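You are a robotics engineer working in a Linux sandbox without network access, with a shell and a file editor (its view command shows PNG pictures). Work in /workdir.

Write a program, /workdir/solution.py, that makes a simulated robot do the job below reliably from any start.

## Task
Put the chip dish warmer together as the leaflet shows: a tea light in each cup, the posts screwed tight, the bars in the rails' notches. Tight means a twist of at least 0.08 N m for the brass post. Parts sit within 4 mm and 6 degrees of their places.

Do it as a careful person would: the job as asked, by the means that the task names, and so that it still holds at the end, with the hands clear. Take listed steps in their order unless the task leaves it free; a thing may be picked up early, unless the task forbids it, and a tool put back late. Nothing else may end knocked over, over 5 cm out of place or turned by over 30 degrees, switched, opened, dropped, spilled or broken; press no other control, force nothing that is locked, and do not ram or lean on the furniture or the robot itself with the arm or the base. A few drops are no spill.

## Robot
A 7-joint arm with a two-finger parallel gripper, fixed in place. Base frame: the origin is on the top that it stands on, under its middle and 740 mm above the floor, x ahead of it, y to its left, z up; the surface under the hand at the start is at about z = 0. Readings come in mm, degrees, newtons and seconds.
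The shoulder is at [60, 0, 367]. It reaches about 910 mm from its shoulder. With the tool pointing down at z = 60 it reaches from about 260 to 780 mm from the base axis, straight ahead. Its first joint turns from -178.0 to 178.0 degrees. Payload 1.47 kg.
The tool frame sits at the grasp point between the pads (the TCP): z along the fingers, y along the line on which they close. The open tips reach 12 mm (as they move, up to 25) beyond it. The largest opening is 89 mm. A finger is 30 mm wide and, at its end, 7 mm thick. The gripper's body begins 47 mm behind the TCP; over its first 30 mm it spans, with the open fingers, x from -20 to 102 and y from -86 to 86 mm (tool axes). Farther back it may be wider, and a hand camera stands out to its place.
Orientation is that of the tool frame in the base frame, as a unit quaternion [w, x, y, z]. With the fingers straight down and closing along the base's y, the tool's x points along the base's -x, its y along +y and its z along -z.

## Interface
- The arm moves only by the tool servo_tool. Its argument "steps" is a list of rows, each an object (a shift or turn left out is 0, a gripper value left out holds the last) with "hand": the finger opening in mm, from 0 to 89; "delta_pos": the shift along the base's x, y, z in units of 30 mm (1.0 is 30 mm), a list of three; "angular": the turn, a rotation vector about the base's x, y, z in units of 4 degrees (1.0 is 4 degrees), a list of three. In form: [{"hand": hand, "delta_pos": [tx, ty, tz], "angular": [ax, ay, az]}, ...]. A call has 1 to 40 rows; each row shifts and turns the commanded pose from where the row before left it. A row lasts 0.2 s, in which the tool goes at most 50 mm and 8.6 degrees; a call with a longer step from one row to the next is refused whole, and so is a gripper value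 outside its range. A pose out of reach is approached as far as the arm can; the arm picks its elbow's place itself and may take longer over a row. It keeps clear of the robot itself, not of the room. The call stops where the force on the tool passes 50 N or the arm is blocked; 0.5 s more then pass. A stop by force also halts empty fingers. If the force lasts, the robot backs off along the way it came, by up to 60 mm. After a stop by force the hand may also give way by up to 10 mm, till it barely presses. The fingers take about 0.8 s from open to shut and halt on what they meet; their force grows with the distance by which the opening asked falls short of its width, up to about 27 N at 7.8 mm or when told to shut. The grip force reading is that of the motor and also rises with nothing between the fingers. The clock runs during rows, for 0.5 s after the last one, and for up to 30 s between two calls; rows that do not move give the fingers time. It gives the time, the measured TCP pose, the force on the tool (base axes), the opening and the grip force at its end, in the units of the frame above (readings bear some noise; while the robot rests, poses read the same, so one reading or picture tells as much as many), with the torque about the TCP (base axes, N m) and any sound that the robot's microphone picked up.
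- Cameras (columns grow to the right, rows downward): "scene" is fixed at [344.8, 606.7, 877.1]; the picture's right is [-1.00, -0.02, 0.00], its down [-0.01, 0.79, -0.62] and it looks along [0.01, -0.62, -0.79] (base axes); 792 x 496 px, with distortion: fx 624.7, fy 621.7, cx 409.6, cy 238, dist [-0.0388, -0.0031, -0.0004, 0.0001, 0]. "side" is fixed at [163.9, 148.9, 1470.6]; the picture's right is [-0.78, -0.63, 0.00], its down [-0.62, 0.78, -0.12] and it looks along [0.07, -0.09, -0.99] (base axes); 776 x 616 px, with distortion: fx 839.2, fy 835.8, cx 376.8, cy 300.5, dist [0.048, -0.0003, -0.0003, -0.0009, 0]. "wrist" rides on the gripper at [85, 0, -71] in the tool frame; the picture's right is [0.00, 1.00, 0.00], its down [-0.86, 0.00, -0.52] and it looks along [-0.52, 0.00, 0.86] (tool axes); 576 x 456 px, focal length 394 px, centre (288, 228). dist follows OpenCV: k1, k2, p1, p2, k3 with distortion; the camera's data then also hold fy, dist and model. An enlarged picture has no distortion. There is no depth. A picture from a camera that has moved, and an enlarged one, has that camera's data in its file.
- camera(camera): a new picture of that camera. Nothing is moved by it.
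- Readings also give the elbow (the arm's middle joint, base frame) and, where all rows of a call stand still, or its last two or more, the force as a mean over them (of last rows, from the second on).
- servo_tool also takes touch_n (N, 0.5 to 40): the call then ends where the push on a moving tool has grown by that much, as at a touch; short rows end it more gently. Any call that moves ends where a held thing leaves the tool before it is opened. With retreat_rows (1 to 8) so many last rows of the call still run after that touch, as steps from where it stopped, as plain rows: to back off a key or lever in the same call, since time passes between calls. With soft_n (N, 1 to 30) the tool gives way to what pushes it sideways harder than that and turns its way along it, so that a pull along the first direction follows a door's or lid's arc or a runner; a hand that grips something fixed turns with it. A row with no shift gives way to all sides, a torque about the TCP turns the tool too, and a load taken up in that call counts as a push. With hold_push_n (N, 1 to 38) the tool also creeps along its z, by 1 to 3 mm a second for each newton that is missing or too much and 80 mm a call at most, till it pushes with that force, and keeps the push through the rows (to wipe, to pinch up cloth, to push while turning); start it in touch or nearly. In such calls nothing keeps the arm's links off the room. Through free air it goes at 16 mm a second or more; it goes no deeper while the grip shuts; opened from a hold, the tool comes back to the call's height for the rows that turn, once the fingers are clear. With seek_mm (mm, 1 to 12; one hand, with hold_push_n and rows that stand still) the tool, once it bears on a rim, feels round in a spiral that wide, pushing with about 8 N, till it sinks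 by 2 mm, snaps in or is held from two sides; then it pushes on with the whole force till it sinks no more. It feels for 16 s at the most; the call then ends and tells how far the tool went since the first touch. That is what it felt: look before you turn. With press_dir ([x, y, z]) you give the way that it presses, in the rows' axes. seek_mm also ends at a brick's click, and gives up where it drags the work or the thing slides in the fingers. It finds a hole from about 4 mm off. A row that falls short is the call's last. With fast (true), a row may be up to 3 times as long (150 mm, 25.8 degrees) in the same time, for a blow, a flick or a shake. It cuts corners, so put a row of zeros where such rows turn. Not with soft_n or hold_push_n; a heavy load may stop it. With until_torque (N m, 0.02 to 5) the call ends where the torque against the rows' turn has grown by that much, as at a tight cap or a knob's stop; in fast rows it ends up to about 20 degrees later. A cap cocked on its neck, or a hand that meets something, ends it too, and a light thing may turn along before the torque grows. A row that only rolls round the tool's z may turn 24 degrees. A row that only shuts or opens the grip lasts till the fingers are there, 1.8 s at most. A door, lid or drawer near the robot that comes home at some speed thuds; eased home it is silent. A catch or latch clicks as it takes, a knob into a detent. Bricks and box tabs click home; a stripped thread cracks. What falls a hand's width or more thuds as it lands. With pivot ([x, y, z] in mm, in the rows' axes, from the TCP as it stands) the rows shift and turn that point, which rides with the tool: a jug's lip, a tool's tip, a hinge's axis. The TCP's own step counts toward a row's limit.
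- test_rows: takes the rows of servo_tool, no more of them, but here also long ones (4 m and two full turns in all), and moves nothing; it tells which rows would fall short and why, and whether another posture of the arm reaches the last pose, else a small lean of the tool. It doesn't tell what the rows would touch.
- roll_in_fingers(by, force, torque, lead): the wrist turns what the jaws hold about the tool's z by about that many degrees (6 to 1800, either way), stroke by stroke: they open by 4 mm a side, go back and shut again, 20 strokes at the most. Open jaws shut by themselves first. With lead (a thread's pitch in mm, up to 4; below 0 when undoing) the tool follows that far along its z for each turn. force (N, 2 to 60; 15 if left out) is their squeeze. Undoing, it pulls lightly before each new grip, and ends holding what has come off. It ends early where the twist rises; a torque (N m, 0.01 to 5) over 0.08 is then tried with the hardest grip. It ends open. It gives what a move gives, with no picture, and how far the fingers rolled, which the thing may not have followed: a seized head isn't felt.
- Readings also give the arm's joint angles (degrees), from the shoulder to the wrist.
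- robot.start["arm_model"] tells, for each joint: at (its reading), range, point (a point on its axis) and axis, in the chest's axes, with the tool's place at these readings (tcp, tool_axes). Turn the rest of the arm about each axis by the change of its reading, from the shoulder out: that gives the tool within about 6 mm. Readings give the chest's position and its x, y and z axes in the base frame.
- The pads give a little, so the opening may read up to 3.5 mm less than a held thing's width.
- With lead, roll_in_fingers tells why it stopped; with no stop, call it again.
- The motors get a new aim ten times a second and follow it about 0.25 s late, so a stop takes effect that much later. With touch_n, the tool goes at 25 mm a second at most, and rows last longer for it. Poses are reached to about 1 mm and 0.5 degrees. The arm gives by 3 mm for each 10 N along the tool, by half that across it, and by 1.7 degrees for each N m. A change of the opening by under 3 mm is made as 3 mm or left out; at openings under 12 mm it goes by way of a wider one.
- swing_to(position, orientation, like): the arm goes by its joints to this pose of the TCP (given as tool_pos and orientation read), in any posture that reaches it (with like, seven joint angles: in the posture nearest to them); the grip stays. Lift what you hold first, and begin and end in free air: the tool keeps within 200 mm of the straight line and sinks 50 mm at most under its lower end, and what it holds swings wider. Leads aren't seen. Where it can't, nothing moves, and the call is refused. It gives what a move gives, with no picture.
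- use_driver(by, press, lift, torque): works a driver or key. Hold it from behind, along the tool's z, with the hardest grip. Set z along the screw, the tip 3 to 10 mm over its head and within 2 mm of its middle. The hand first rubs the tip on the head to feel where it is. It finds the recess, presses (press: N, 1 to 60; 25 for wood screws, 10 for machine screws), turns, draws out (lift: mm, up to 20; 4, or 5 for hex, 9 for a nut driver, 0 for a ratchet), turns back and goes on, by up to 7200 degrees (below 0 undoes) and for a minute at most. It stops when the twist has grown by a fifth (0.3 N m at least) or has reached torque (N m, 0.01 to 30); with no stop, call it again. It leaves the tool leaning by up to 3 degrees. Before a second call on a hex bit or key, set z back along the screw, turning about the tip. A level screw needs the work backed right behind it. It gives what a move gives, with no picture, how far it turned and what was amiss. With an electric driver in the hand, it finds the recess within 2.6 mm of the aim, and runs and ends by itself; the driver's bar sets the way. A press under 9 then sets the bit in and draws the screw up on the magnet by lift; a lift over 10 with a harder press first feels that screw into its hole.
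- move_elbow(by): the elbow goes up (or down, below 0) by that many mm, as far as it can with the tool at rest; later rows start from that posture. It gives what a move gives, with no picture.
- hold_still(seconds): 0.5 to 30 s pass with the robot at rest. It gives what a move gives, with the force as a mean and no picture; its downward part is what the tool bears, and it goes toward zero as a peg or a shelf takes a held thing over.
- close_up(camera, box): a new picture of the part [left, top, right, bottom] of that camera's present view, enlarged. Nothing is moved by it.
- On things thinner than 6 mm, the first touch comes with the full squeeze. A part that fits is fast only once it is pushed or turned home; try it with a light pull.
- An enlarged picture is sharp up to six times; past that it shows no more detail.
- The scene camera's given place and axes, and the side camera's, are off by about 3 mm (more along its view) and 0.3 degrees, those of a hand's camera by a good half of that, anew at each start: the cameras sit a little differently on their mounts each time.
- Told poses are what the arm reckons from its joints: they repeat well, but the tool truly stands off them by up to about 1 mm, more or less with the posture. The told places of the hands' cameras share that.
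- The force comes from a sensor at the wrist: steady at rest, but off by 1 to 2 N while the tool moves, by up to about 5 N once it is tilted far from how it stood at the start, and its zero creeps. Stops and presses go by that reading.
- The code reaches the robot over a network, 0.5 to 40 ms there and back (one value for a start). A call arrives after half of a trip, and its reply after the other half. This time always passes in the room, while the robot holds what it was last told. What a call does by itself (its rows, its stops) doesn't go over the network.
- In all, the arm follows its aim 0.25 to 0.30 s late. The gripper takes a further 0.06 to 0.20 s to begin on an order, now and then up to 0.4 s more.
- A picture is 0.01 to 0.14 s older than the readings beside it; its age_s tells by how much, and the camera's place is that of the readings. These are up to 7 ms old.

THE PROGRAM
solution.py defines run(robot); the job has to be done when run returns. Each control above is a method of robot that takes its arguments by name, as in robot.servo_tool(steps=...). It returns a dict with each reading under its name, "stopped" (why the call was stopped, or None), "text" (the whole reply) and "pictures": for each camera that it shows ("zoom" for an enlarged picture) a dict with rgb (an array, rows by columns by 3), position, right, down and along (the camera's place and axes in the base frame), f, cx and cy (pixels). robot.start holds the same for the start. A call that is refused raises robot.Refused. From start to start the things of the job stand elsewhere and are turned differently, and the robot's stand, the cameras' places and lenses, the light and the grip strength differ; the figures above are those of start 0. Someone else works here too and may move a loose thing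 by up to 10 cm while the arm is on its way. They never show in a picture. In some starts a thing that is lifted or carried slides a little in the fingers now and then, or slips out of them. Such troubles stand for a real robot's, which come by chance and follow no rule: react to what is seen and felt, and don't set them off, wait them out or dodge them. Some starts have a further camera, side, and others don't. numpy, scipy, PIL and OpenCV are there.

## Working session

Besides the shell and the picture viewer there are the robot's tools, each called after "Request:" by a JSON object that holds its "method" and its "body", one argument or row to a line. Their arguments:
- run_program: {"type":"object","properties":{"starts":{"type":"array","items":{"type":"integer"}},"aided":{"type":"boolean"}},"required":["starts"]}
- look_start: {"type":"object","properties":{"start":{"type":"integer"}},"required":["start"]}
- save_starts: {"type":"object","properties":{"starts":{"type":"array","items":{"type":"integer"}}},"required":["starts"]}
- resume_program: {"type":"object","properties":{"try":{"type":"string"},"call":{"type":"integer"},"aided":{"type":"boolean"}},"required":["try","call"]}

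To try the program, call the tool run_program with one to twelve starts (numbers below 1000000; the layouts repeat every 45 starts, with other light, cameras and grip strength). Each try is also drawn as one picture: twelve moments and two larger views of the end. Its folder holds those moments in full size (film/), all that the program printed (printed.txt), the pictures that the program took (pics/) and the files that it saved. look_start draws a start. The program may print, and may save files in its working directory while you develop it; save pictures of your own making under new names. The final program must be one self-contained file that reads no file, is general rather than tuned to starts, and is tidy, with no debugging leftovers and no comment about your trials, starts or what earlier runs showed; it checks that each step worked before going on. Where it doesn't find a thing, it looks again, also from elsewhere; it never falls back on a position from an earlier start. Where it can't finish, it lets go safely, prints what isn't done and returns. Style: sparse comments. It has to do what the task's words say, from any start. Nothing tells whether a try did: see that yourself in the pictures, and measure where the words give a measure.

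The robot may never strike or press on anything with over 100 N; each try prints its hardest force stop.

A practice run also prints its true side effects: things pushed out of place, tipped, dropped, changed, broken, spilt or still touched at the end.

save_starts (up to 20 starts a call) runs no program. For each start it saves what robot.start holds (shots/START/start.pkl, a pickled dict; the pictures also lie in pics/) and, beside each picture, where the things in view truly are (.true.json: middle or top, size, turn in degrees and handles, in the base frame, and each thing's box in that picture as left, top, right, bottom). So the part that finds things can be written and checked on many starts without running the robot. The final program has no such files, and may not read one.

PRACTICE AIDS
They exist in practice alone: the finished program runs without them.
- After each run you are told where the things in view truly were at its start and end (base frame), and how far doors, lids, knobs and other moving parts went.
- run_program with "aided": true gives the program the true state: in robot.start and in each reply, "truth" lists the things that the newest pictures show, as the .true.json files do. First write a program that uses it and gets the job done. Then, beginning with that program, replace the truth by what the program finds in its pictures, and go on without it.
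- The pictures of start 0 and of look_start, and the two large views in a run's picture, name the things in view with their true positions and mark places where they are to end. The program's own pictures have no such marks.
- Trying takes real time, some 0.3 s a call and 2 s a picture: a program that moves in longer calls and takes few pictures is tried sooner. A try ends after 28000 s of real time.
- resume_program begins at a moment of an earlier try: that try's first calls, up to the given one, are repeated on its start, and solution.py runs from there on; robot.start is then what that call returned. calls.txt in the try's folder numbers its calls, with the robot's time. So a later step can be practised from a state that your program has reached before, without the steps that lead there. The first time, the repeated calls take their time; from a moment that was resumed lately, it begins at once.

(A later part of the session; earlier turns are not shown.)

```bash
cd /workdir && cat src/j_job.py
```

```text
# ---------------------------------------------------------------- the job

SEATS = ([(CUP, flat(x, 0, 7)) for x in RINGS] + [(LIGHT, flat(x, 0, 13.5)) for x in RINGS]
         + [(POST, flat(x, y, 32.5)) for x, y in STUDS] + [(RAIL, flat(0, y, 58)) for y in (-STUD_Y, STUD_Y)]
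         + [(BAR, flat(x, 0, 65.7, 90)) for x in sorted(NOTCHES, key=abs)])
# How far over its seat each part is let go or begins to thread, and how far it is lowered into it before that.
SHORT = {CUP: 0.0, LIGHT: 2.5, POST: 3.8, RAIL: 0.0, BAR: 0.0}
ENTRY = {CUP: 3.0, LIGHT: 7.5, POST: 8.2, RAIL: 15.0, BAR: 8.0}
STROKE, TIGHT = 240.0, 0.16
TOO_HARD = 22


class Job(Handler):
    def assemble(self):
        self.persist(self.survey)
        self.persist(self.slide_plate)
        for _ in range(3):
            for shape, seat in self.open_seats():
                self.persist(self.install, shape, seat)
            self.persist(self.inspect)
            if not self.open_seats():
                return

    def open_seats(self):
        things = self.room.things if self.room else []
        return [(shape, seat) for shape, seat in SEATS if not any(t.seat is seat for t in things)]

    def persist(self, step, *arguments):
        for _ in range(7):
            try:
                return step(*arguments)
            except Setback as setback:
                print(f"Trying again: {setback}.")
                with contextlib.suppress(Setback):
                    self.recover()
        raise Setback("too many setbacks")

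    def free_hand(self):
        """Sets down what the hand holds and draws it back."""
        arm, room = self.arm, self.room
        if self.load and self.holding():
            thing = self.load.thing
            with contextlib.suppress(Setback):
                arm.move([arm.aim.shifted(20 * Z)], step=10)
                thing.pose = arm.tool * self.load.held
                self.set_down(resting_places(room, thing))
        if self.load and self.holding():
            arm.follow([arm.aim.at_height(TABLE_TOP)], step=4, touch_n=5)
        if self.load:
            room.things.remove(self.load.thing)
            opening, self.load = max(self.load.width, arm.width) + 9, None
            arm.follow([], hand=min(opening, 89))
        if arm.tool.p[2] < 130:
            arm.move([backed(arm.aim, 30)], step=15)

    def recover(self):
        """Frees the hand and looks anew at everything near it."""
        if self.room is None:
            return
        room, spot = self.room, self.arm.tool.p * [1, 1, 0] + BOARD_TOP * Z
        self.free_hand()
        view = self.arm.view(*self.picture_of(spot, 300))
        self.measure_plate()
        room.things = [t for t in room.things if t.seat or not view.sees(t.pose(t.shape.skin)).all()]
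        self.take_stock([view])

    def survey(self):
        """Finds the plate, roughly with the scene camera, and then everything with the wrist camera."""
        arm, self.room = self.arm, None
        picture = self.robot.camera(camera="scene")["pictures"]["scene"]
        plates = find_plate(View(picture, camera_of(picture)))
        try:
            if not plates:
                raise Setback("the plate doesn't show")
            self.room = Room(plates[0])
            pictures = [self.picture_of(self.room.board((u, v, 0))) for u, v in SURVEY]
            arm.calibrate(pictures)
            views = [arm.view(*picture) for picture in pictures]
            self.room = Room(self.fit_plate(views[SURVEY.index((0, -10))], afresh=True))
        except Setback:
            self.room = None
            aside = Pose(R=turn(Z, -35 if arm.aim.p[1] > 0 else 35)) * arm.aim
            arm.move([arm.aim.at_height(350), aside.at_height(350)])
            raise
        self.take_stock(views)
        self.search(self.room.board((*OUTSKIRTS[0], 0)))

    def measure_plate(self):
        view = self.arm.view(*self.picture_of(self.room.plate.pose.p, 280))
        self.room.move_plate(self.fit_plate(view, afresh=True))
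        return view

    def slide_plate(self):
        """Slides the plate clear of the robot's stand, gripping it from inside its outer rings."""
        arm, room = self.arm, self.room
        goal, blocking = plate_shift(room)
        if goal is None:
            return
        for thing in blocking:
            if not self.relocate(thing, resting_places(room, thing, away_from=goal)):
                raise Setback(f"the {thing.shape.name} is in the plate's way")
        hold = min((Pose(tip_depth(89) * Z, facing(yaw)) for yaw in (90, -90)), key=lambda h: abs(twist_of(goal * h)))
        self.travel(backed(room.plate.pose * hold, 110), hand=89)
        room.move_plate(self.fit_plate(self.look(), afresh=True))
        tool = room.plate.pose * hold
        self.travel(backed(tool, 8))
        arm.align(tool)
        if not arm.follow([arm.aim.shifted(-12 * Z)], step=1.5, touch_n=3) or arm.tool.p[2] > tool.p[2] + 2:
            raise Setback("the fingers missed the rings")
        arm.move([arm.aim.at_height(arm.tool.p[2] + tip_depth(82) - tip_depth(89) + 0.3)])
        arm.move([], hand=74)
        gripped = arm.width > 79
        if gripped:
            arm.follow([goal * room.plate.pose.inv() * arm.aim], step=4, rest=2)
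            room.move_plate(arm.tool * hold.inv() * flat(0, 0, tool.p[2] - arm.tool.p[2]))
        arm.move([backed(arm.aim)], step=15, hand=89, wait=2)
        self.measure_plate()
        if not gripped or not room.plate.pose.near(goal, 10, 5):
            raise Setback("the plate didn't follow")

    def install(self, shape, seat):
        """Fetches the handiest part of this shape, standing it up or moving it into the open first if need be."""
        room = self.room
        self.search(room.plate.pose.p, shape)
        if not room.loose(shape):
            return self.check_seat(shape, seat)
        self.tighten_posts_on_studs()
        if (shape, seat) not in self.open_seats():
            return
        strays = [t for t in room.things if not t.seat and room.support(t.pose.p) > BOARD_TOP + 5]
        for thing in strays:
            if thing.shape is not shape:
                self.relocate(thing, resting_places(room, thing))

        def next_step(thing):
            if upright(thing.pose) or shape is BAR:
                places = seat_places(thing, room.plate.pose * seat.shifted(SHORT[shape] * Z))
            else:
                places = free_places(room, thing)
            return best_grasp(room, thing, places)[0], thing, places

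        things = [t for t in strays if t.shape is shape] or room.loose(shape)
        for _ in range(7):
            for group in ([t for t in things if upright(t.pose)], things):
                cost, thing, places = min(map(next_step, group), key=first, default=NOTHING)
                if cost <= TOO_HARD:
                    break
            if cost > TOO_HARD:
                _, thing, places = min(((best_grasp(room, t, places)[0], t, places) for t in things
                                        for places in [resting_places(room, t)]), key=first)
                self.relocate(thing, places)
            elif upright(thing.pose) or shape is BAR:
                if self.pick(thing, places):
                    return self.insert(seat, places)
            elif self.relocate(thing, places):
                thing.pose = flat(*thing.pose.p[:2], BOARD_TOP - shape.bounds.low[2], heading(thing.pose.R[:, 0]))
            things = [thing]
        raise Setback(f"the {shape.name} can't be brought to its place")

    def check_seat(self, shape, seat):
        """Looks whether a part that is nowhere else to be seen is at its seat after all."""
        view = self.measure_plate()
        thing = Thing(shape, self.room.plate.pose * seat)
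        self.room.things.append(thing)
        if self.seated(thing, view) and shape is not POST:
            thing.seat = seat
        else:
            raise Setback(f"no {shape.name} is to be seen")

    def tighten_posts_on_studs(self):
        """A post that already stands on a stud may be fast to it, so it isn't lifted."""
        for thing, (shape, seat) in itertools.product(self.room.loose(POST), self.open_seats()):
            home = self.room.plate.pose * seat
            if shape is POST and upright(thing.pose) and across(thing.pose.p - home.p) < 12:
                thing.pose = home
                if not self.straddle(thing, turned_places(POST, home)):
                    raise Setback("no way to take the post on its stud")
                self.finish(seat, self.load.width + 15)

    def aim_at(self, shape, place):
        """Measures the load and what it goes onto; returns the corrected place."""
        room, view = self.room, self.look()
        seat = room.plate.pose.inv() * place
        self.refit_load(view)
        room.move_plate(self.fit_plate(view))
        place = room.plate.pose * seat
        if shape is POST:
            guides = [(STUD, room.plate.pose * flat(*seat.p[:2], 0))]
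        else:
            under = {LIGHT: CUP, BAR: RAIL}.get(shape)
            guides = [(under, t.pose) for t in room.things
                      if t.shape is under and t.seat and across(t.pose.p - place.p) < under.radius]
        view, shifts = view.without([(shape, self.load.thing.pose)]), []
        for guide, expected in guides:
            score, pose = fit(guide, expected, [view], (1.5, 1.5, 0.2, 0.05, 0.05, 0.2), reach=1.6)
            shifts += [pose.p - expected.p] * (score > 0.25)
        return place.shifted(np.mean(shifts or [0 * Z], axis=0) * [1, 1, 0])

    def insert(self, seat, places):
        thing, arm, room = self.load.thing, self.arm, self.room
        shape = thing.shape
        for _ in range(3):
            place, opening = self.carry(places, ENTRY[shape] + 27)
            if shape is POST:
                arm.drop_elbow()
            place = self.aim_at(shape, place)
            places, home = [(0, place)], (place * self.load.held.inv()).p[2] + max(ENTRY[shape] / 2, 1.8)
            self.lower(place, ENTRY[shape])
            if arm.tool.p[2] > home:
                arm.call("servo_tool", steps=[{}] * 3, hold_push_n=6, seek_mm=3, press_dir=[0, 0, -1])
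            if arm.tool.p[2] < home:
                break
            arm.move([arm.aim.shifted(15 * Z)], step=10)
        else:
            raise Setback(f"the {shape.name} won't go in")
        self.finish(seat, opening)

    def finish(self, seat, opening):
        """Leaves the load at its seat, screwed tight if it is a post."""
        thing = self.load.thing
        tight = thing.shape is not POST or self.screw()
        self.let_go(opening)
        if not tight:
            raise Setback("the post won't tighten")
        thing.seat, thing.pose = seat, self.room.plate.pose * seat
        if not self.seated(thing, self.look()):
            raise Setback(f"the {thing.shape.name} doesn't sit right")

    def screw(self):
        """Turns the post down in strokes and then in small steps, reading the twist at rest. Ends open."""
        arm, start, tight = self.arm, self.arm.joints[6], False
        pressing = arm.tool.p - 0.5 * Z
        go_back = functools.partial(arm.roll, at=pressing + 1.5 * Z, per_row=23, hand=self.load.width + 8, wait=2)
        for _ in range(9):
            if go_back(-STROKE / 2 - arm.joints[6]):
                return False
            idle = arm.torque[2]
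            stopped = arm.roll(STROKE, pressing, 12, hand=0, wait=1, until_torque=0.08)
            for _ in range(8 if stopped and "torque" in stopped else 0):
                stopped = arm.roll(6, arm.aim.p, 2, rest=2)
                tight = arm.torque[2] - idle > TIGHT
                if tight or stopped:
                    break
            if tight or stopped or not self.holding():
                break
        go_back(start - arm.joints[6])
        return tight

    def seated(self, thing, view):
        """Whether an installed part shows at its seat; if not, it counts as loose again."""
        room, shape = self.room, thing.shape
        view = view.without([(t.shape, t.pose) for t in room.things if t.pose.p[2] > thing.pose.p[2] + 3])
        tight = fit(shape, thing.pose, [view], (1.5, 1.5, 0.7, 0.5, 0.5, 0.5), reach=2)
        loose = fit(shape, thing.pose, [view], (6, 6, 6, 8, 8, 8), reach=6)
        score, pose = loose if 0.85 * loose[0] > tight[0] else tight
        there = score > 0.18 and coloured(shape, filled(shape, pose, [view])[0])
        if there and pose.near(thing.pose, 3.5, 5):
            return True
        thing.seat, thing.pose = None, pose
        if not there:
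            room.things.remove(thing)
        return False

    def inspect(self):
        view = self.measure_plate()
        for thing in [t for t in self.room.things if t.seat and t.shape is BAR]:
            self.seated(thing, view)

    def withdraw(self):
        arm = self.arm
        with contextlib.suppress(Setback, self.robot.Refused):
            if self.room:
                self.free_hand()
            arm.move([arm.aim.at_height(max(arm.aim.p[2], 220))])


def run(robot):
    job = Job(robot)
    try:
        job.assemble()
    except (Setback, robot.Refused) as trouble:
        print(f"Stopping: {trouble}.")
    job.withdraw()
    missing = collections.Counter(shape.name for shape, _ in job.open_seats())
    print("Not installed: " + ", ".join(f"{n} x {name}" for name, n in missing.items()) if missing else "All assembled.")
```

```bash
cd /workdir && cat src/a_geom.py src/b_shapes.py src/c_parts.py src/e_room.py
```

```text
"""Puts the chip dish warmer together: cups, tea lights, posts, rails, bars.

Parts are found and measured with the wrist camera by fitting their outlines to the pictures.
Lengths are in mm and angles in degrees, in the base frame unless said otherwise.
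"""
import collections
import contextlib
import copy
import functools
import itertools
import math

import cv2
import numpy as np
from scipy.spatial.transform import Rotation

X, Y, Z = np.eye(3)
TABLE_TOP, BOARD_TOP, PLATE_TOP = 0.0, 10.0, 24.0
SHOULDER = np.array([60.0, 0.0, 367.0])


class Setback(Exception):
    """A step did not work; another go may."""


# ---------------------------------------------------------------- geometry

def first(entry):
    return entry[0]


def unit(v):
    return v / np.maximum(np.linalg.norm(v, axis=-1, keepdims=True), 1e-9)


def wrap(degrees, period=360.0):
    return (degrees + period / 2) % period - period / 2


def turn(axis, degrees=1.0):
    return cv2.Rodrigues(math.radians(degrees) * np.asarray(axis, float))[0]


def turn_vector(R):
    return np.degrees(Rotation.from_matrix(R).as_rotvec())


def angle_between(a, b):
    return math.degrees(math.atan2(np.linalg.norm(np.cross(a, b)), np.dot(a, b)))


def turn_between(a, b):
    return turn(unit(np.cross(a, b)), angle_between(a, b))


def heading(v):
    return math.degrees(math.atan2(v[1], v[0]))


def across(v):
    return math.hypot(v[0], v[1])


class Pose:
    def __init__(self, p=(0, 0, 0), R=np.eye(3)):
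        self.p, self.R = np.array(p, float), np.array(R, float)

    def __mul__(self, other):
        return Pose(self(other.p), self.R @ other.R)

    def __call__(self, points):
        return np.asarray(points, float) @ self.R.T + self.p

    def local(self, points):
        return (np.asarray(points, float) - self.p) @ self.R

    def inv(self):
        return Pose(-self.p @ self.R, self.R.T)

    def shifted(self, by):
        return Pose(self.p + by, self.R)

    def at_height(self, z):
        return Pose((*self.p[:2], z), self.R)

    def turned(self, axis, degrees):
        return Pose(self.p, turn(axis, degrees) @ self.R)

    def near(self, other, mm, degrees):
        return (np.linalg.norm(self.p - other.p) <= mm
                and np.linalg.norm(turn_vector(self.R @ other.R.T)) <= degrees)


def flat(x, y, z, yaw=0.0):
    return Pose((x, y, z), turn(Z, yaw))


def facing(yaw, lean=0.0):
    """The tool pointing down with its camera toward `yaw`; a positive lean raises the camera's side."""
    return turn(Z, yaw) @ turn(X, 180) @ turn(Y, lean)


def yaw_of(R):
    return math.degrees(math.atan2(R[1, 0] + R[0, 1], R[0, 0] - R[1, 1]))


def twist_of(tool):
    """How far the camera is turned from pointing away from the robot."""
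    return wrap(yaw_of(tool.R) - heading(tool.p - SHOULDER))


# ---------------------------------------------------------------- shapes

def circle(radius, z, x=0.0, y=0.0, n=32):
    a = np.linspace(0, 2 * np.pi, n, endpoint=False)
    return np.stack([x + radius * np.cos(a), y + radius * np.sin(a), np.full(n, float(z))], 1)


def rectangle(x0, x1, y0, y1, z):
    return np.array([(x0, y0, z), (x1, y0, z), (x1, y1, z), (x0, y1, z)], float)


class Box:
    def __init__(self, x0, x1, y0, y1, z0, z1):
        self.low, self.high = np.array([x0, y0, z0], float), np.array([x1, y1, z1], float)
        self.corners = np.vstack([rectangle(x0, x1, y0, y1, z) for z in (z0, z1)])

    def distance(self, points):
        q = np.maximum(self.low - points, points - self.high).T
        x, y, z = np.maximum(q, 0)
        return np.sqrt(x * x + y * y + z * z) + np.minimum(np.maximum(np.maximum(q[0], q[1]), q[2]), 0)

    def skin(self, step):
        axes = [np.linspace(a, b, int((b - a) / step) + 2) for a, b in zip(self.low, self.high)]
        grid = np.stack(np.meshgrid(*axes), -1).reshape(-1, 3)
        return grid[self.distance(grid) > -1e-6]


class Cylinder:
    def __init__(self, radius, z0, z1, x=0.0, y=0.0, chamfer=0.0, taper=0.0):
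        self.radius, self.z0, self.z1, self.x, self.y = radius, z0, z1, x, y
        rings = [(radius, z0), (radius, z1 - taper)] + [(radius - chamfer, z1)] * (taper > 0)
        self.corners = np.vstack([circle(r, z, x, y) for r, z in rings])

    def distance(self, points):
        side = np.hypot(points[..., 0] - self.x, points[..., 1] - self.y) - self.radius
        end = np.maximum(self.z0 - points[..., 2], points[..., 2] - self.z1)
        return np.hypot(np.maximum(side, 0), np.maximum(end, 0)) + np.minimum(np.maximum(side, end), 0)

    def skin(self, step):
        heights = np.linspace(self.z0, self.z1, int((self.z1 - self.z0) / step) + 2)
        n = max(8, int(2 * np.pi * self.radius / step))
        return np.vstack([circle(self.radius, z, self.x, self.y, n) for z in heights])


class Shape:
    """Convex solids, the hulls that make up the coloured outline, and marks that show from above or from under it.
    Of a hollow shape's marks, the later ones show only through the first."""

    def __init__(self, name, colour, solids, hulls=None, marks=(), under=(), hollow=False):
        self.name, self.colour, self.solids = name, colour, solids
        self.marks, self.under, self.hollow = marks, under, hollow
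        self.hulls = [s.corners for s in solids] if hulls is None else hulls
        self.corners = np.vstack([s.corners for s in solids])
        self.radius = np.linalg.norm(self.corners, axis=1).max()
        self.bounds = Box(*np.stack([self.corners.min(0), self.corners.max(0)], 1).ravel())

    def distance(self, points):
        return np.min([s.distance(points) for s in self.solids], axis=0)

    def skin(self):
        return np.vstack([s.skin(7) for s in self.solids])


NOTCHES = (-75.0, -25.0, 25.0, 75.0)
RINGS = (-60.0, 0.0, 60.0)
STUD_X, STUD_Y, STUD_HEIGHT = 108.0, 56.0, 12.0
STUDS = [(i * STUD_X, j * STUD_Y) for i in (1, -1) for j in (-1, 1)]
TEETH = [(-19.2, 19.2), (-69.2, -30.8), (30.8, 69.2), (-98, -80.8), (80.8, 98)]
GAPS = [(-125, -98), (98, 125)] + [(x - 5.8, x + 5.8) for x in NOTCHES]

CUP = Shape("cup", "red", [Cylinder(23, -7, 7)], marks=[circle(20, 5.6), circle(19.9, -3.2)], hollow=True)
LIGHT = Shape("tea light", "pale", [Cylinder(19, -9.5, 9.5)], hulls=[circle(18.9, 9.5)])
PIN = Cylinder(4.3, 17.5, 32.5, chamfer=1.9, taper=4)
POST = Shape("post", "brass", [Cylinder(10.8, -32.5, 17.5), PIN],
             marks=[circle(10.8, 17.5), PIN.corners], under=[circle(10.8, -32.5), circle(3.3, -32.5)])
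RAIL = Shape("rail", "pale", [Box(a, b, -11, 11, -8, 8) for a, b in TEETH] + [Box(-125, 125, -11, 11, -8, 0)],
             hulls=[rectangle(a + 1.3, b - 1.3, -11, 11, 8) for a, b in TEETH]
             + [rectangle(a, b, -11, 11, 0) for a, b in GAPS],
             marks=[circle(5, 0, x) for x in (-STUD_X, STUD_X)])
BAR = Shape("bar", "dark", [Box(-69, 69, -4.9, 4.9, -7.7, 7.7)]
            + [Box(x - 3.9, x + 3.9, -8.9, 8.9, -7.7, 7.7) for x in (-73, 73)])
STUD = Shape("stud", "pale", [Cylinder(2.9, 0, STUD_HEIGHT, chamfer=0.9, taper=1.8)], marks=[circle(2, STUD_HEIGHT)])
PLATE = Shape("plate", "dark",
              [Box(-125, 125, -75, 75, -14, 0)] + [Cylinder(3, 0, STUD_HEIGHT, x, y) for x, y in STUDS],
              hulls=[Box(-125, 125, -75, 75, -11, 0).corners], marks=[STUD.corners + (x, y, 0) for x, y in STUDS])
PLATE_FACE = Shape("plate", "dark", PLATE.solids, hulls=[rectangle(-125.1, 125.1, -75.1, 75.1, -1.2)], marks=PLATE.marks)

# The board and what stands behind it are given in the frame of the plate as it is first seen.
BOARD = Shape("board", "wood", [Box(-400, 400, -170, 130, -BOARD_TOP, 0)])
LEAFLET = Shape("leaflet", None, [Box(-212, 212, -8, 0, 0, 305)])
LEAFLET_PLACE = Pose((0, -193, -BOARD_TOP), turn(X, 30))
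WALL = Shape("wall", None, [Box(-2000, 2000, -500, -400, -50, 1500)])
STAND = Shape("stand", None, [Box(-130, 135, -130, 205, 70, 95), Cylinder(116, 0, 70),
                              Cylinder(64, 95, 110, 60), Cylinder(55, 95, 300, 60)])


def tip_depth(width):
    """How far the finger tips reach beyond the TCP; the fingers swing on 55 mm links."""
    return math.sqrt(55.0 ** 2 - (width / 2 - 9) ** 2) - 30.1


def mirrored(x, y0, y1, z0, z1):
    return [Box(-x, x, y0, y1, z0, z1), Box(-x, x, -y1, -y0, z0, z1)]


@functools.lru_cache(None)
def fingers(width):
    y, tip = width / 2, tip_depth(width)
    return Shape("fingers", None, mirrored(15, y, y + 7.5, tip - 17, tip) + mirrored(15, y, y + 13, tip - 34, tip - 17)
                 + mirrored(17, y, y + 22, tip - 52, tip - 34))


@functools.lru_cache(None)
def hand_skin(width):
    """Points on the hand and the wrist, each with the room that it needs."""
    knuckle = 54 + 0.36 * width
    body = (mirrored(20, 30, knuckle, -78, -38) + mirrored(18, width / 2 + 10, knuckle - 12, -40, -28)
            + [Box(-20, 20, -50, 50, -77, -47), Box(-38, 38, -50, 50, -150, -77), Box(-65, -20, -18, 18, -135, -77),
               Box(66, 104, -16, 16, -102, -56), Cylinder(55, -300, -150)])
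    near, far = fingers(width).skin, np.vstack([s.skin(18) for s in body])
    return np.vstack([near, far]), np.repeat([1.0, 7.0], [len(near), len(far)])


# The open fingers as the wrist camera sees them; they tell how that camera sits on its mount.
OPEN_TIPS = Shape("finger tips", "dark", [Box(-15, 15, -52, 52, -30, 12)], hulls=[
    np.array([(i * x, side * y, z) for x, y, tip in ((13.5, 44.1, 9.95), (14.5, 46.8, 11.3), (14.5, 52.4, 11.3))
              for i in (-1, 1) for z in (-30, tip)]) for side in (-1, 1)])


# ---------------------------------------------------------------- the room

class Thing:
    """A part; `seat` is its pose on the plate once it is installed, `failed` the grasps that didn't work."""

    def __init__(self, shape, pose):
        self.shape, self.pose, self.seat, self.failed = shape, pose, None, []


class Room:
    def __init__(self, plate):
        self.plate = Thing(PLATE, plate)
        self.board = Pose((*plate.p[:2], BOARD_TOP), plate.R)
        self.things = []

    def move_plate(self, pose):
        self.plate.pose = pose
        for thing in self.things:
            if thing.seat:
                thing.pose = pose * thing.seat

    def loose(self, shape):
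        return [t for t in self.things if t.shape is shape and not t.seat]

    def placed(self, skip=()):
        return [(t.shape, t.pose) for t in [self.plate] + self.things if t not in skip]

    def fixtures(self):
        return [(STAND, Pose()), (LEAFLET, self.board * LEAFLET_PLACE), (WALL, self.board)]

    def support(self, point):
        for shape, pose in ((PLATE, self.plate.pose), (BOARD, self.board)):
            if shape.solids[0].distance(pose.local(point) * [1, 1, 0] - Z) < 0:
                return pose.p[2]
        return TABLE_TOP

    def distance(self, points, skip=(), ground=True):
        """From each point to the nearest obstacle, up to 40 mm."""
        free = np.minimum(points[:, 2] - TABLE_TOP if ground else 40, np.full(len(points), 40.0))
        span = Box(*np.stack([points.min(0), points.max(0)], 1).ravel())
        obstacles = self.placed(skip) + self.fixtures() + [(BOARD, self.board)] * ground
        for gap, (shape, pose) in zip(span.distance(np.array([pose.p for _, pose in obstacles])), obstacles):
            if gap < shape.radius + 40:
                local = pose.local(points)
                close = shape.bounds.distance(local) < free
                if close.any():
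                    free[close] = np.minimum(free[close], shape.distance(local[close]))
        return free

    def clearance(self, tools, width, skip=()):
        """The least spare room round the hand at these poses."""
        skin, needed = hand_skin(round(width))
        return (self.distance(np.vstack([t(skin) for t in tools]), skip) - np.tile(needed, len(tools))).min()


def wrist_of(tool):
    return tool((0, 0, -246)) - SHOULDER


def strain(tool):
    """How awkward a pose is for the arm; infinite where it is out of reach."""
    wrist = wrist_of(tool)
    radius, span, twist = across(wrist), np.linalg.norm(wrist), abs(twist_of(tool))
    if radius < 197 or span > 690 or twist > 140 or tool.R[2, 2] > -0.3:
        return math.inf
    return (max(0, 255 - radius) / 30) ** 2 + (max(0, span - 600) / 40) ** 2 + (twist / 75) ** 2


def arcs(start, goal, wound, height, bulge):
    """Paths that go round the robot from start to goal, not under `height` and `bulge` farther out."""
    a, b = start.p - SHOULDER, goal.p - SHOULDER
    sweep = wrap(heading(b) - heading(a))
    spin = sweep + twist_of(goal) - wound
    tilt = turn_vector(turn(Z, -spin) @ goal.R @ start.R.T)
    length = math.hypot(math.radians(sweep) * (max(across(a), across(b)) + bulge), across(b) - across(a))
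    n = int(max(length / 47, math.hypot(spin, np.linalg.norm(tilt)) / 8)) + 1
    poses = []
    for t in np.linspace(0, 1, n + 1):
        p = turn(Z, heading(a) + t * sweep) @ X * (across(a) + t * (across(b) - across(a)) + bulge) + SHOULDER
        p[2] = max(height, start.p[2] + t * (goal.p[2] - start.p[2]))
        poses.append(Pose(p, turn(Z, t * spin) @ turn(tilt, t) @ start.R))
    top = poses[0].p[2]
    vias = [start.at_height(top)] + [poses[0].at_height(min(top, start.p[2] + bulge / 2))] * (bulge > 0)
    return [[via] + poses + [goal.at_height(poses[-1].p[2]), goal] for via in vias]


def in_steps(start, path, mm, degrees=8.4):
    poses = []
    for a, b in zip([start] + path, path):
        shift, spin = b.p - a.p, turn_vector(b.R @ a.R.T)
        n = math.ceil(max(np.linalg.norm(shift) / mm, np.linalg.norm(spin) / degrees) - 1e-3)
        poses += [Pose(a.p + shift * k / n, turn(spin, k / n) @ a.R) for k in range(1, n + 1)]
    return poses
```

```bash
cd /workdir && cat src/g_find.py src/h_plan.py
```

```text
# ---------------------------------------------------------------- finding things

def find_plate(view, near=None):
    """Rough poses of the plate, with its y axis toward the robot."""
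    frame, reach = (near, 260) if near else (flat(300, 0, PLATE_TOP), 600)
    found = blotches(view.without([(STAND, Pose())]), "dark", PLATE.hulls, range(0, 180, 3), frame,
                     (-reach, reach, -reach, reach), 3, around="wood")
    return [p if p.local(SHOULDER)[1] > 0 else p.turned(Z, 180) for p in found]


FOOTPRINTS = {CUP: ([circle(22, 0)], [0]), LIGHT: ([circle(18, 0)], [0]),
              POST: ([rectangle(-24, 24, -10, 10, 0)], range(0, 180, 15)),
              RAIL: ([rectangle(-124, 124, -10, 10, 0)], range(0, 180, 3)),
              BAR: ([rectangle(-76, 76, -6, 6, 0)], range(0, 180, 4))}
ATTITUDES = {CUP: [np.eye(3)], LIGHT: [np.eye(3)], POST: [turn(Y, 90), turn(Y, -90), np.eye(3)],
             RAIL: [np.eye(3)], BAR: [np.eye(3), turn(X, 90)]}
SHOWING = {LIGHT: 9.5 * Z, POST: -7.5 * Z, RAIL: 5 * Z}
COUNTS = {RAIL: 2, BAR: 4, CUP: 3, POST: 4, LIGHT: 3}


LEVEL, TILTED, FREE = (8, 8, 0.5, 0.1, 0.1, 8), (8, 8, 1.5, 4, 4, 8), (3, 3, 3, 6, 6, 6)


def resting_poses(shape, spot, view, room):
    """The ways in which the shape may rest so as to show at this spot, each with its slack."""
    middle = SHOWING.get(shape, np.zeros(3))
    local = room.board.local(spot.p) * [1, 1, 0]
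    gaps = np.concatenate([local - BOARD.bounds.high, BOARD.bounds.low - local])[[0, 1, 3, 4]]
    outward = room.board.R @ (X, Y, -X, -Y)[gaps.argmax()]
    rests = [(np.eye(3), room.support(spot.p), LEVEL)]
    if abs(gaps.max()) < 32:
        rests = [(np.eye(3), BOARD_TOP, LEVEL), (np.eye(3), TABLE_TOP, LEVEL),
                 (turn(np.cross(Z, outward), 23), BOARD_TOP - 3, TILTED)]
    poses = []
    for attitude, (tilt, ground, slack) in itertools.product(ATTITUDES[shape], rests):
        R = tilt @ spot.R @ attitude
        height = ground - (shape.corners @ attitude[2]).min() + (R @ middle)[2]
        if shape is BAR and R[:, 2] @ outward < -0.5:  # it has tipped off the board, top first
            R = R @ turn(X, 180)
        poses.append((Pose(view.at_height(spot.p, height) - R @ middle, R), slack))
    return poses


def spot_of(shape, pose):
    """The inverse of `resting_poses`: where the shape shows, with its length along x."""
    length = pose.R[:, 2 if shape is POST else 0]
    return Pose(pose(SHOWING.get(shape, np.zeros(3))), turn(Z, heading(length)))


def likelihood(shape, pose, slack, room):
    """Less than 1 for a pose that isn't level, floats or sinks in."""
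    points = pose(shape.skin)
    foot, over_board = points[:, 2].min(), BOARD.distance(room.board.local(points)).min()
    level = max(abs(foot - room.support(spot_of(shape, pose).p)), -over_board)
    tilted = (abs(foot - TABLE_TOP) + abs(over_board)) / 2
    share, misfit = {LEVEL: (1.0, level), TILTED: (0.95, tilted), FREE: (0.88, min(level, tilted))}[slack]
    return share - np.clip(0.04 * (misfit - 1), 0, 0.2)


def fit_resting(shape, starts, views, room):
    """The likeliest fit from these starts."""
    def attempt(start, slack, reach=4.0):
        score, pose = fit(shape, start, views, slack, reach=reach)
        return score * likelihood(shape, pose, slack, room), pose, slack

    best = max((attempt(*start) for start in starts), key=first)
    if shape in (BAR, RAIL, POST):
        length = best[1].R[:, 2 if shape is POST else 0] * shape.radius
        best = max([best] + [attempt(best[1].shifted(k * length), best[2]) for k in (-0.3, -0.15, 0.15, 0.3)], key=first)
    return max(best, attempt(best[1], FREE, 2.0), key=first)[:2]


def coloured(shape, fill):
    """The rails shine and may mirror the dark hand."""
    return fill > (0.25 if shape is RAIL else 0.55)


def plausible(shape, score, pose, views):
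    fill, share = filled(shape, pose, views)
    foot = pose(shape.corners)[:, 2].min()
    return score > (0.34 if shape in (BAR, RAIL) else 0.2) and coloured(shape, fill) and share > 0.4 and foot > -7


def detect(shape, views, room, count, extent=(-540, 540, -230, 340)):
    """Up to so many things of this shape in the views, the clearest first."""
    footprint, yaws = FOOTPRINTS[shape]
    frame = room.board.shifted((19 if shape is LIGHT else 10) * Z)
    spots, fits = [], []
    for view in views:
        for spot in blotches(view, shape.colour, footprint, yaws, frame, extent, count + 1):
            if any(np.linalg.norm(spot.p - done) < 10 for done in spots):
                continue
            useful = [v for v in views if v is view or v.sees(spot(np.vstack(footprint))).any()]
            score, pose = fit_resting(shape, resting_poses(shape, spot, view, room), useful, room)
            if plausible(shape, score, pose, useful):
                fits.append((score, pose, useful))
                spots.append(spot.p)
    found = []
    for score, pose, useful in sorted(fits, key=lambda f: -f[0]):
        if plausible(shape, score, pose, [v.without([(shape, p) for p in found]) for v in useful]):
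            found.append(pose)
    return [Thing(shape, pose) for pose in found[:count]]


# ---------------------------------------------------------------- planning

NOTHING = (math.inf, None, None)
BACK_OFF = 45.0
LEANS = {lean: abs(lean) / 12 for lean in range(-30, 31, 10)}
SLANTS = {-40: 1.5, -35: 0.3, -30: 0.3, 45: 1.0, 50: 0.3, 55: 0.0, 60: 0.5}
GRIP_DEPTH = {CUP: 9.5, LIGHT: 9.0, POST: 25.0, RAIL: 12.0, BAR: 12.0}


def upright(pose):
    return pose.R[2, 2] > 0.75


def backed(tool, by=BACK_OFF):
    return tool.shifted(-by * tool.R[:, 2])


@functools.lru_cache(None)
def grip_pose(width, depth, lean):
    """The tool in a frame on top of what it grips (x ahead, z up), with the pads so deep and centred."""
    R = facing(0, lean)
    x, z = np.meshgrid(np.arange(-15.0, 16), tip_depth(width) - np.arange(35.0))
    pad = np.stack([x, 0 * x, z], -1).reshape(-1, 3) @ R.T
    bottom = pad[:, 2].min()
    return Pose((-pad[pad[:, 2] < bottom + depth, 0].mean(), 0, -depth - bottom), R)


def top_side(shape, pose):
    """The direction that will point up when the thing rests level, as it lies now."""
    _, y, z = pose.R.T
    if upright(pose):
        return z
    return y * np.sign(y[2]) if shape in (BAR, RAIL) else unit(Z - z * z[2])


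def holds(shape, pose, righting):
    """Where the thing can be pinched: the direction along the pads, the part between them, and offsets along them."""
    x, _, z = pose.R.T
    body = pose(shape.solids[0].corners)
    if shape in (BAR, RAIL):
        offsets = (0, -12, 12, -24, 24, -45, 45, -58, 58) if shape is BAR else (0, -10, 10)
        return [(ahead, body, offsets) for ahead in (x, -x)]
    if upright(pose):
        return [(unit(np.cross(turn(Z, yaw) @ Y, z)), body, [0]) for yaw in range(0, 360, 15)]
    ways = [(ahead, body, (0, -7, 7, -14, 14) if shape is POST else [0]) for ahead in (z, -z)]
    if not righting:
        ways += [(unit(np.cross(ahead, Z)), pose(shape.corners), (-3, 3, -8, 8)) for ahead in (z, -z)]
    return ways


def grasps(shape, pose, righting=False):
    """Ways to take the thing from above: cost, tool pose and width. A quarter turn needs a slanted grasp."""
    up, depth, leans = top_side(shape, pose), GRIP_DEPTH[shape], LEANS
    if upright(pose):
        leans = {0: 0} if shape is POST else LEANS
    elif shape in (BAR, RAIL):
        depth -= 1
    else:
        depth, leans = shape.solids[0].radius + 8, SLANTS if righting else LEANS
    for ahead, part, offsets in holds(shape, pose, righting):
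        R = np.column_stack([ahead, np.cross(up, ahead), up])
        low, high = (part @ R).min(0), (part @ R).max(0)
        frame, width = Pose(R @ (*(low + high)[:2] / 2, high[2]), R), round(high[1] - low[1])
        for lean, offset in itertools.product(leans, offsets):
            tool = frame.shifted(offset * ahead) * grip_pose(width, depth, lean)
            if leans is not SLANTS or tool.R[:, 2] @ pose.R[:, 2] < 0:
                cost = abs(offset) / 12 + leans[lean] + 2 * (width > 60)
                yield cost + strain(tool) + strain(backed(tool)) / 2, tool, width


def opening_for(room, tool, width, thing, pose):
    """The widest opening with which the hand can come to the thing at this pose, and what that costs."""
    skin, needed = hand_skin(width)
    if (tool(skin)[:, 2] - needed).min() > room.support(pose.p) and room.clearance([tool], width, [thing]) > 0:
        way = [backed(tool, by) for by in (0, 15, 30, BACK_OFF)]
        for cost, spare in ((0, 22), (1, 15), (3, 9)):
            skin, needed = hand_skin(round(width + spare))
            if (room.clearance(way, width + spare, [thing]) > 0
                    and (thing.shape.distance(pose.local(tool(skin))) > needed).all()):
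                return cost + 2 * (room.clearance([tool.shifted(6 * Z)], width + spare, [thing]) < 4), width + spare
    return math.inf, None


def best_release(room, thing, held, width, places, now):
    """The easiest of the (cost, pose) places for a thing so held: cost, place and opening."""
    options = []
    for cost, place in places:
        tool = place * held.inv()
        options.append((cost + strain(tool) + abs(twist_of(tool) - twist_of(now)) / 200, place, tool))
    best = NOTHING
    for cost, place, tool in sorted(options, key=first)[:100]:
        if cost >= best[0]:
            break
        extra, opening = opening_for(room, tool, width, thing, place)
        best = min(best, (cost + extra + strain(backed(tool)) / 2, place, opening), key=first)
    return best


def best_grasp(room, thing, places, now=None):
    """The easiest grasp that also serves for one of the places: cost, tool pose, and width with opening."""
    options = []
    righting = not upright(thing.pose) and any(upright(place) for _, place in places)
    for cost, tool, width in grasps(thing.shape, thing.pose, righting):
        cost += sum(3 * (np.linalg.norm(turn_vector(tool.R @ R.T)) < 20) for R in thing.failed)
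        options.append((cost + (0 if now is None or backed(tool).near(now, 10, 9) else 3), tool, width))
    best, least = NOTHING, min(map(first, places), default=math.inf)
    for cost, tool, width in sorted(options, key=first):
        if cost + least >= best[0] - 0.5:
            break
        extra, opening = opening_for(room, tool, width, thing, thing.pose)
        if cost + extra < best[0]:
            cost += extra + best_release(room, thing, tool.inv() * thing.pose, width, places, tool)[0]
            best = min(best, (cost, tool, (width, opening)), key=first)
    return best


def turned_places(shape, pose, step=15):
    """The pose and those that look the same."""
    return [(0, pose * flat(0, 0, 0, yaw)) for yaw in range(0, 360, 180 if shape in (BAR, RAIL) else step)]


def free_places(room, thing, attitude=np.eye(3), away_from=None):
    """Roomy places on the board within easy reach, each with its cost."""
    shape, spots = thing.shape, []
    height = -(shape.corners @ attitude[2]).min()
    yaws = range(0, 180, 30) if shape in (BAR, RAIL) else [0]
    for u, v, yaw in itertools.product(range(-360, 361, 30), range(-130, 101, 25), yaws):
        pose = room.board * flat(u, v, height, yaw) * Pose(R=attitude)
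        cost = np.linalg.norm(pose.p - thing.pose.p) / 150 + abs(across(pose.p - SHOULDER) - 390) / 70
        if (BOARD.distance(room.board.local(pose(shape.corners * 1.15)) * [1, 1, 0] - Z) < 0).all():
            spots.append((cost, pose))
    places = []
    for cost, pose in sorted(spots, key=first):
        points = pose(shape.skin[::3])
        spare = room.distance(points, [thing], ground=False).min()
        if away_from:
            spare = min(spare, PLATE.distance(away_from.local(points)).min())
        if spare > 16:
            places += [(cost + (40 - spare) / 6, Pose(pose.p, p.R @ attitude))
                       for _, p in turned_places(shape, Pose(pose.p, pose.R @ attitude.T), 30)]
            if len(places) >= 200:
                break
    return places


def seat_places(thing, seat):
    """The poses in which the thing can go to this seat. A bar taken on its side goes into the notches aslant
    and settles when it is let go."""
    places = turned_places(thing.shape, seat)
    if upright(thing.pose):
        return places
    side = math.copysign(1, thing.pose.R[2, 1])
    return [(0, pose * Pose((0, -2.1 * side, 2.5), turn(X, 20 * side))) for _, pose in places]


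def resting_places(room, thing, away_from=None):
    """Places for the thing as it lies. One on its side is laid so that it can be righted next."""
    shape = thing.shape

    def later(pose):
        if upright(pose):
            return 0
        if shape in (BAR, RAIL):
            return 8 * abs(pose.R[:, 0] @ unit((pose.p - SHOULDER) * [1, 1, 0]))
        cost, tool, width = min(grasps(shape, pose, righting=True), key=first)
        return cost + opening_for(room, tool, width, thing, pose)[0] if cost < 3 else 12

    attitude = turn_between(top_side(shape, thing.pose) @ thing.pose.R, Z)
    return [(cost + later(pose), pose) for cost, pose in free_places(room, thing, attitude, away_from)]


def plate_shift(room):
    """A pose near the plate's first one in which the hand can turn over each stud, and the things in its way."""
    def awkwardness(pose):
        cost = 0.0
        for stud in pose([(x, y, 60) for x, y in STUDS]):
            cost += (max(0, 235 - across(stud - SHOULDER)) / 10) ** 2
            cost += (max(0, 58 - STAND.distance(stud)) / 5) ** 2
        return cost + np.linalg.norm(pose.p - room.plate.pose.p) / 40

    def in_the_way(pose):
        return [t for t in room.things if any(PLATE.distance(p.local(t.pose(t.shape.skin))).min() < 8
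                                              for p in in_steps(room.plate.pose, [pose], 15))]

    home = room.board.shifted((PLATE_TOP - BOARD_TOP) * Z)
    options = [home.shifted(turn(Z, way) @ X * by).turned(Z, yaw)
               for way, by, yaw in itertools.product(range(0, 360, 10), (20, 30, 40), range(-20, 21, 5))]
    best = (awkwardness(room.plate.pose) - 3, None, [])
    for cost, pose in sorted(((awkwardness(p) + abs(wrap(heading(p.R[:, 0]) - heading(home.R[:, 0]))) / 20, p)
                              for p in options), key=first):
        if cost >= best[0]:
            break
        blocking = in_the_way(pose)
        best = min(best, (cost + sum(2 if t.shape.radius < 50 else 5 for t in blocking), pose, blocking), key=first)
    return best[1:]
```

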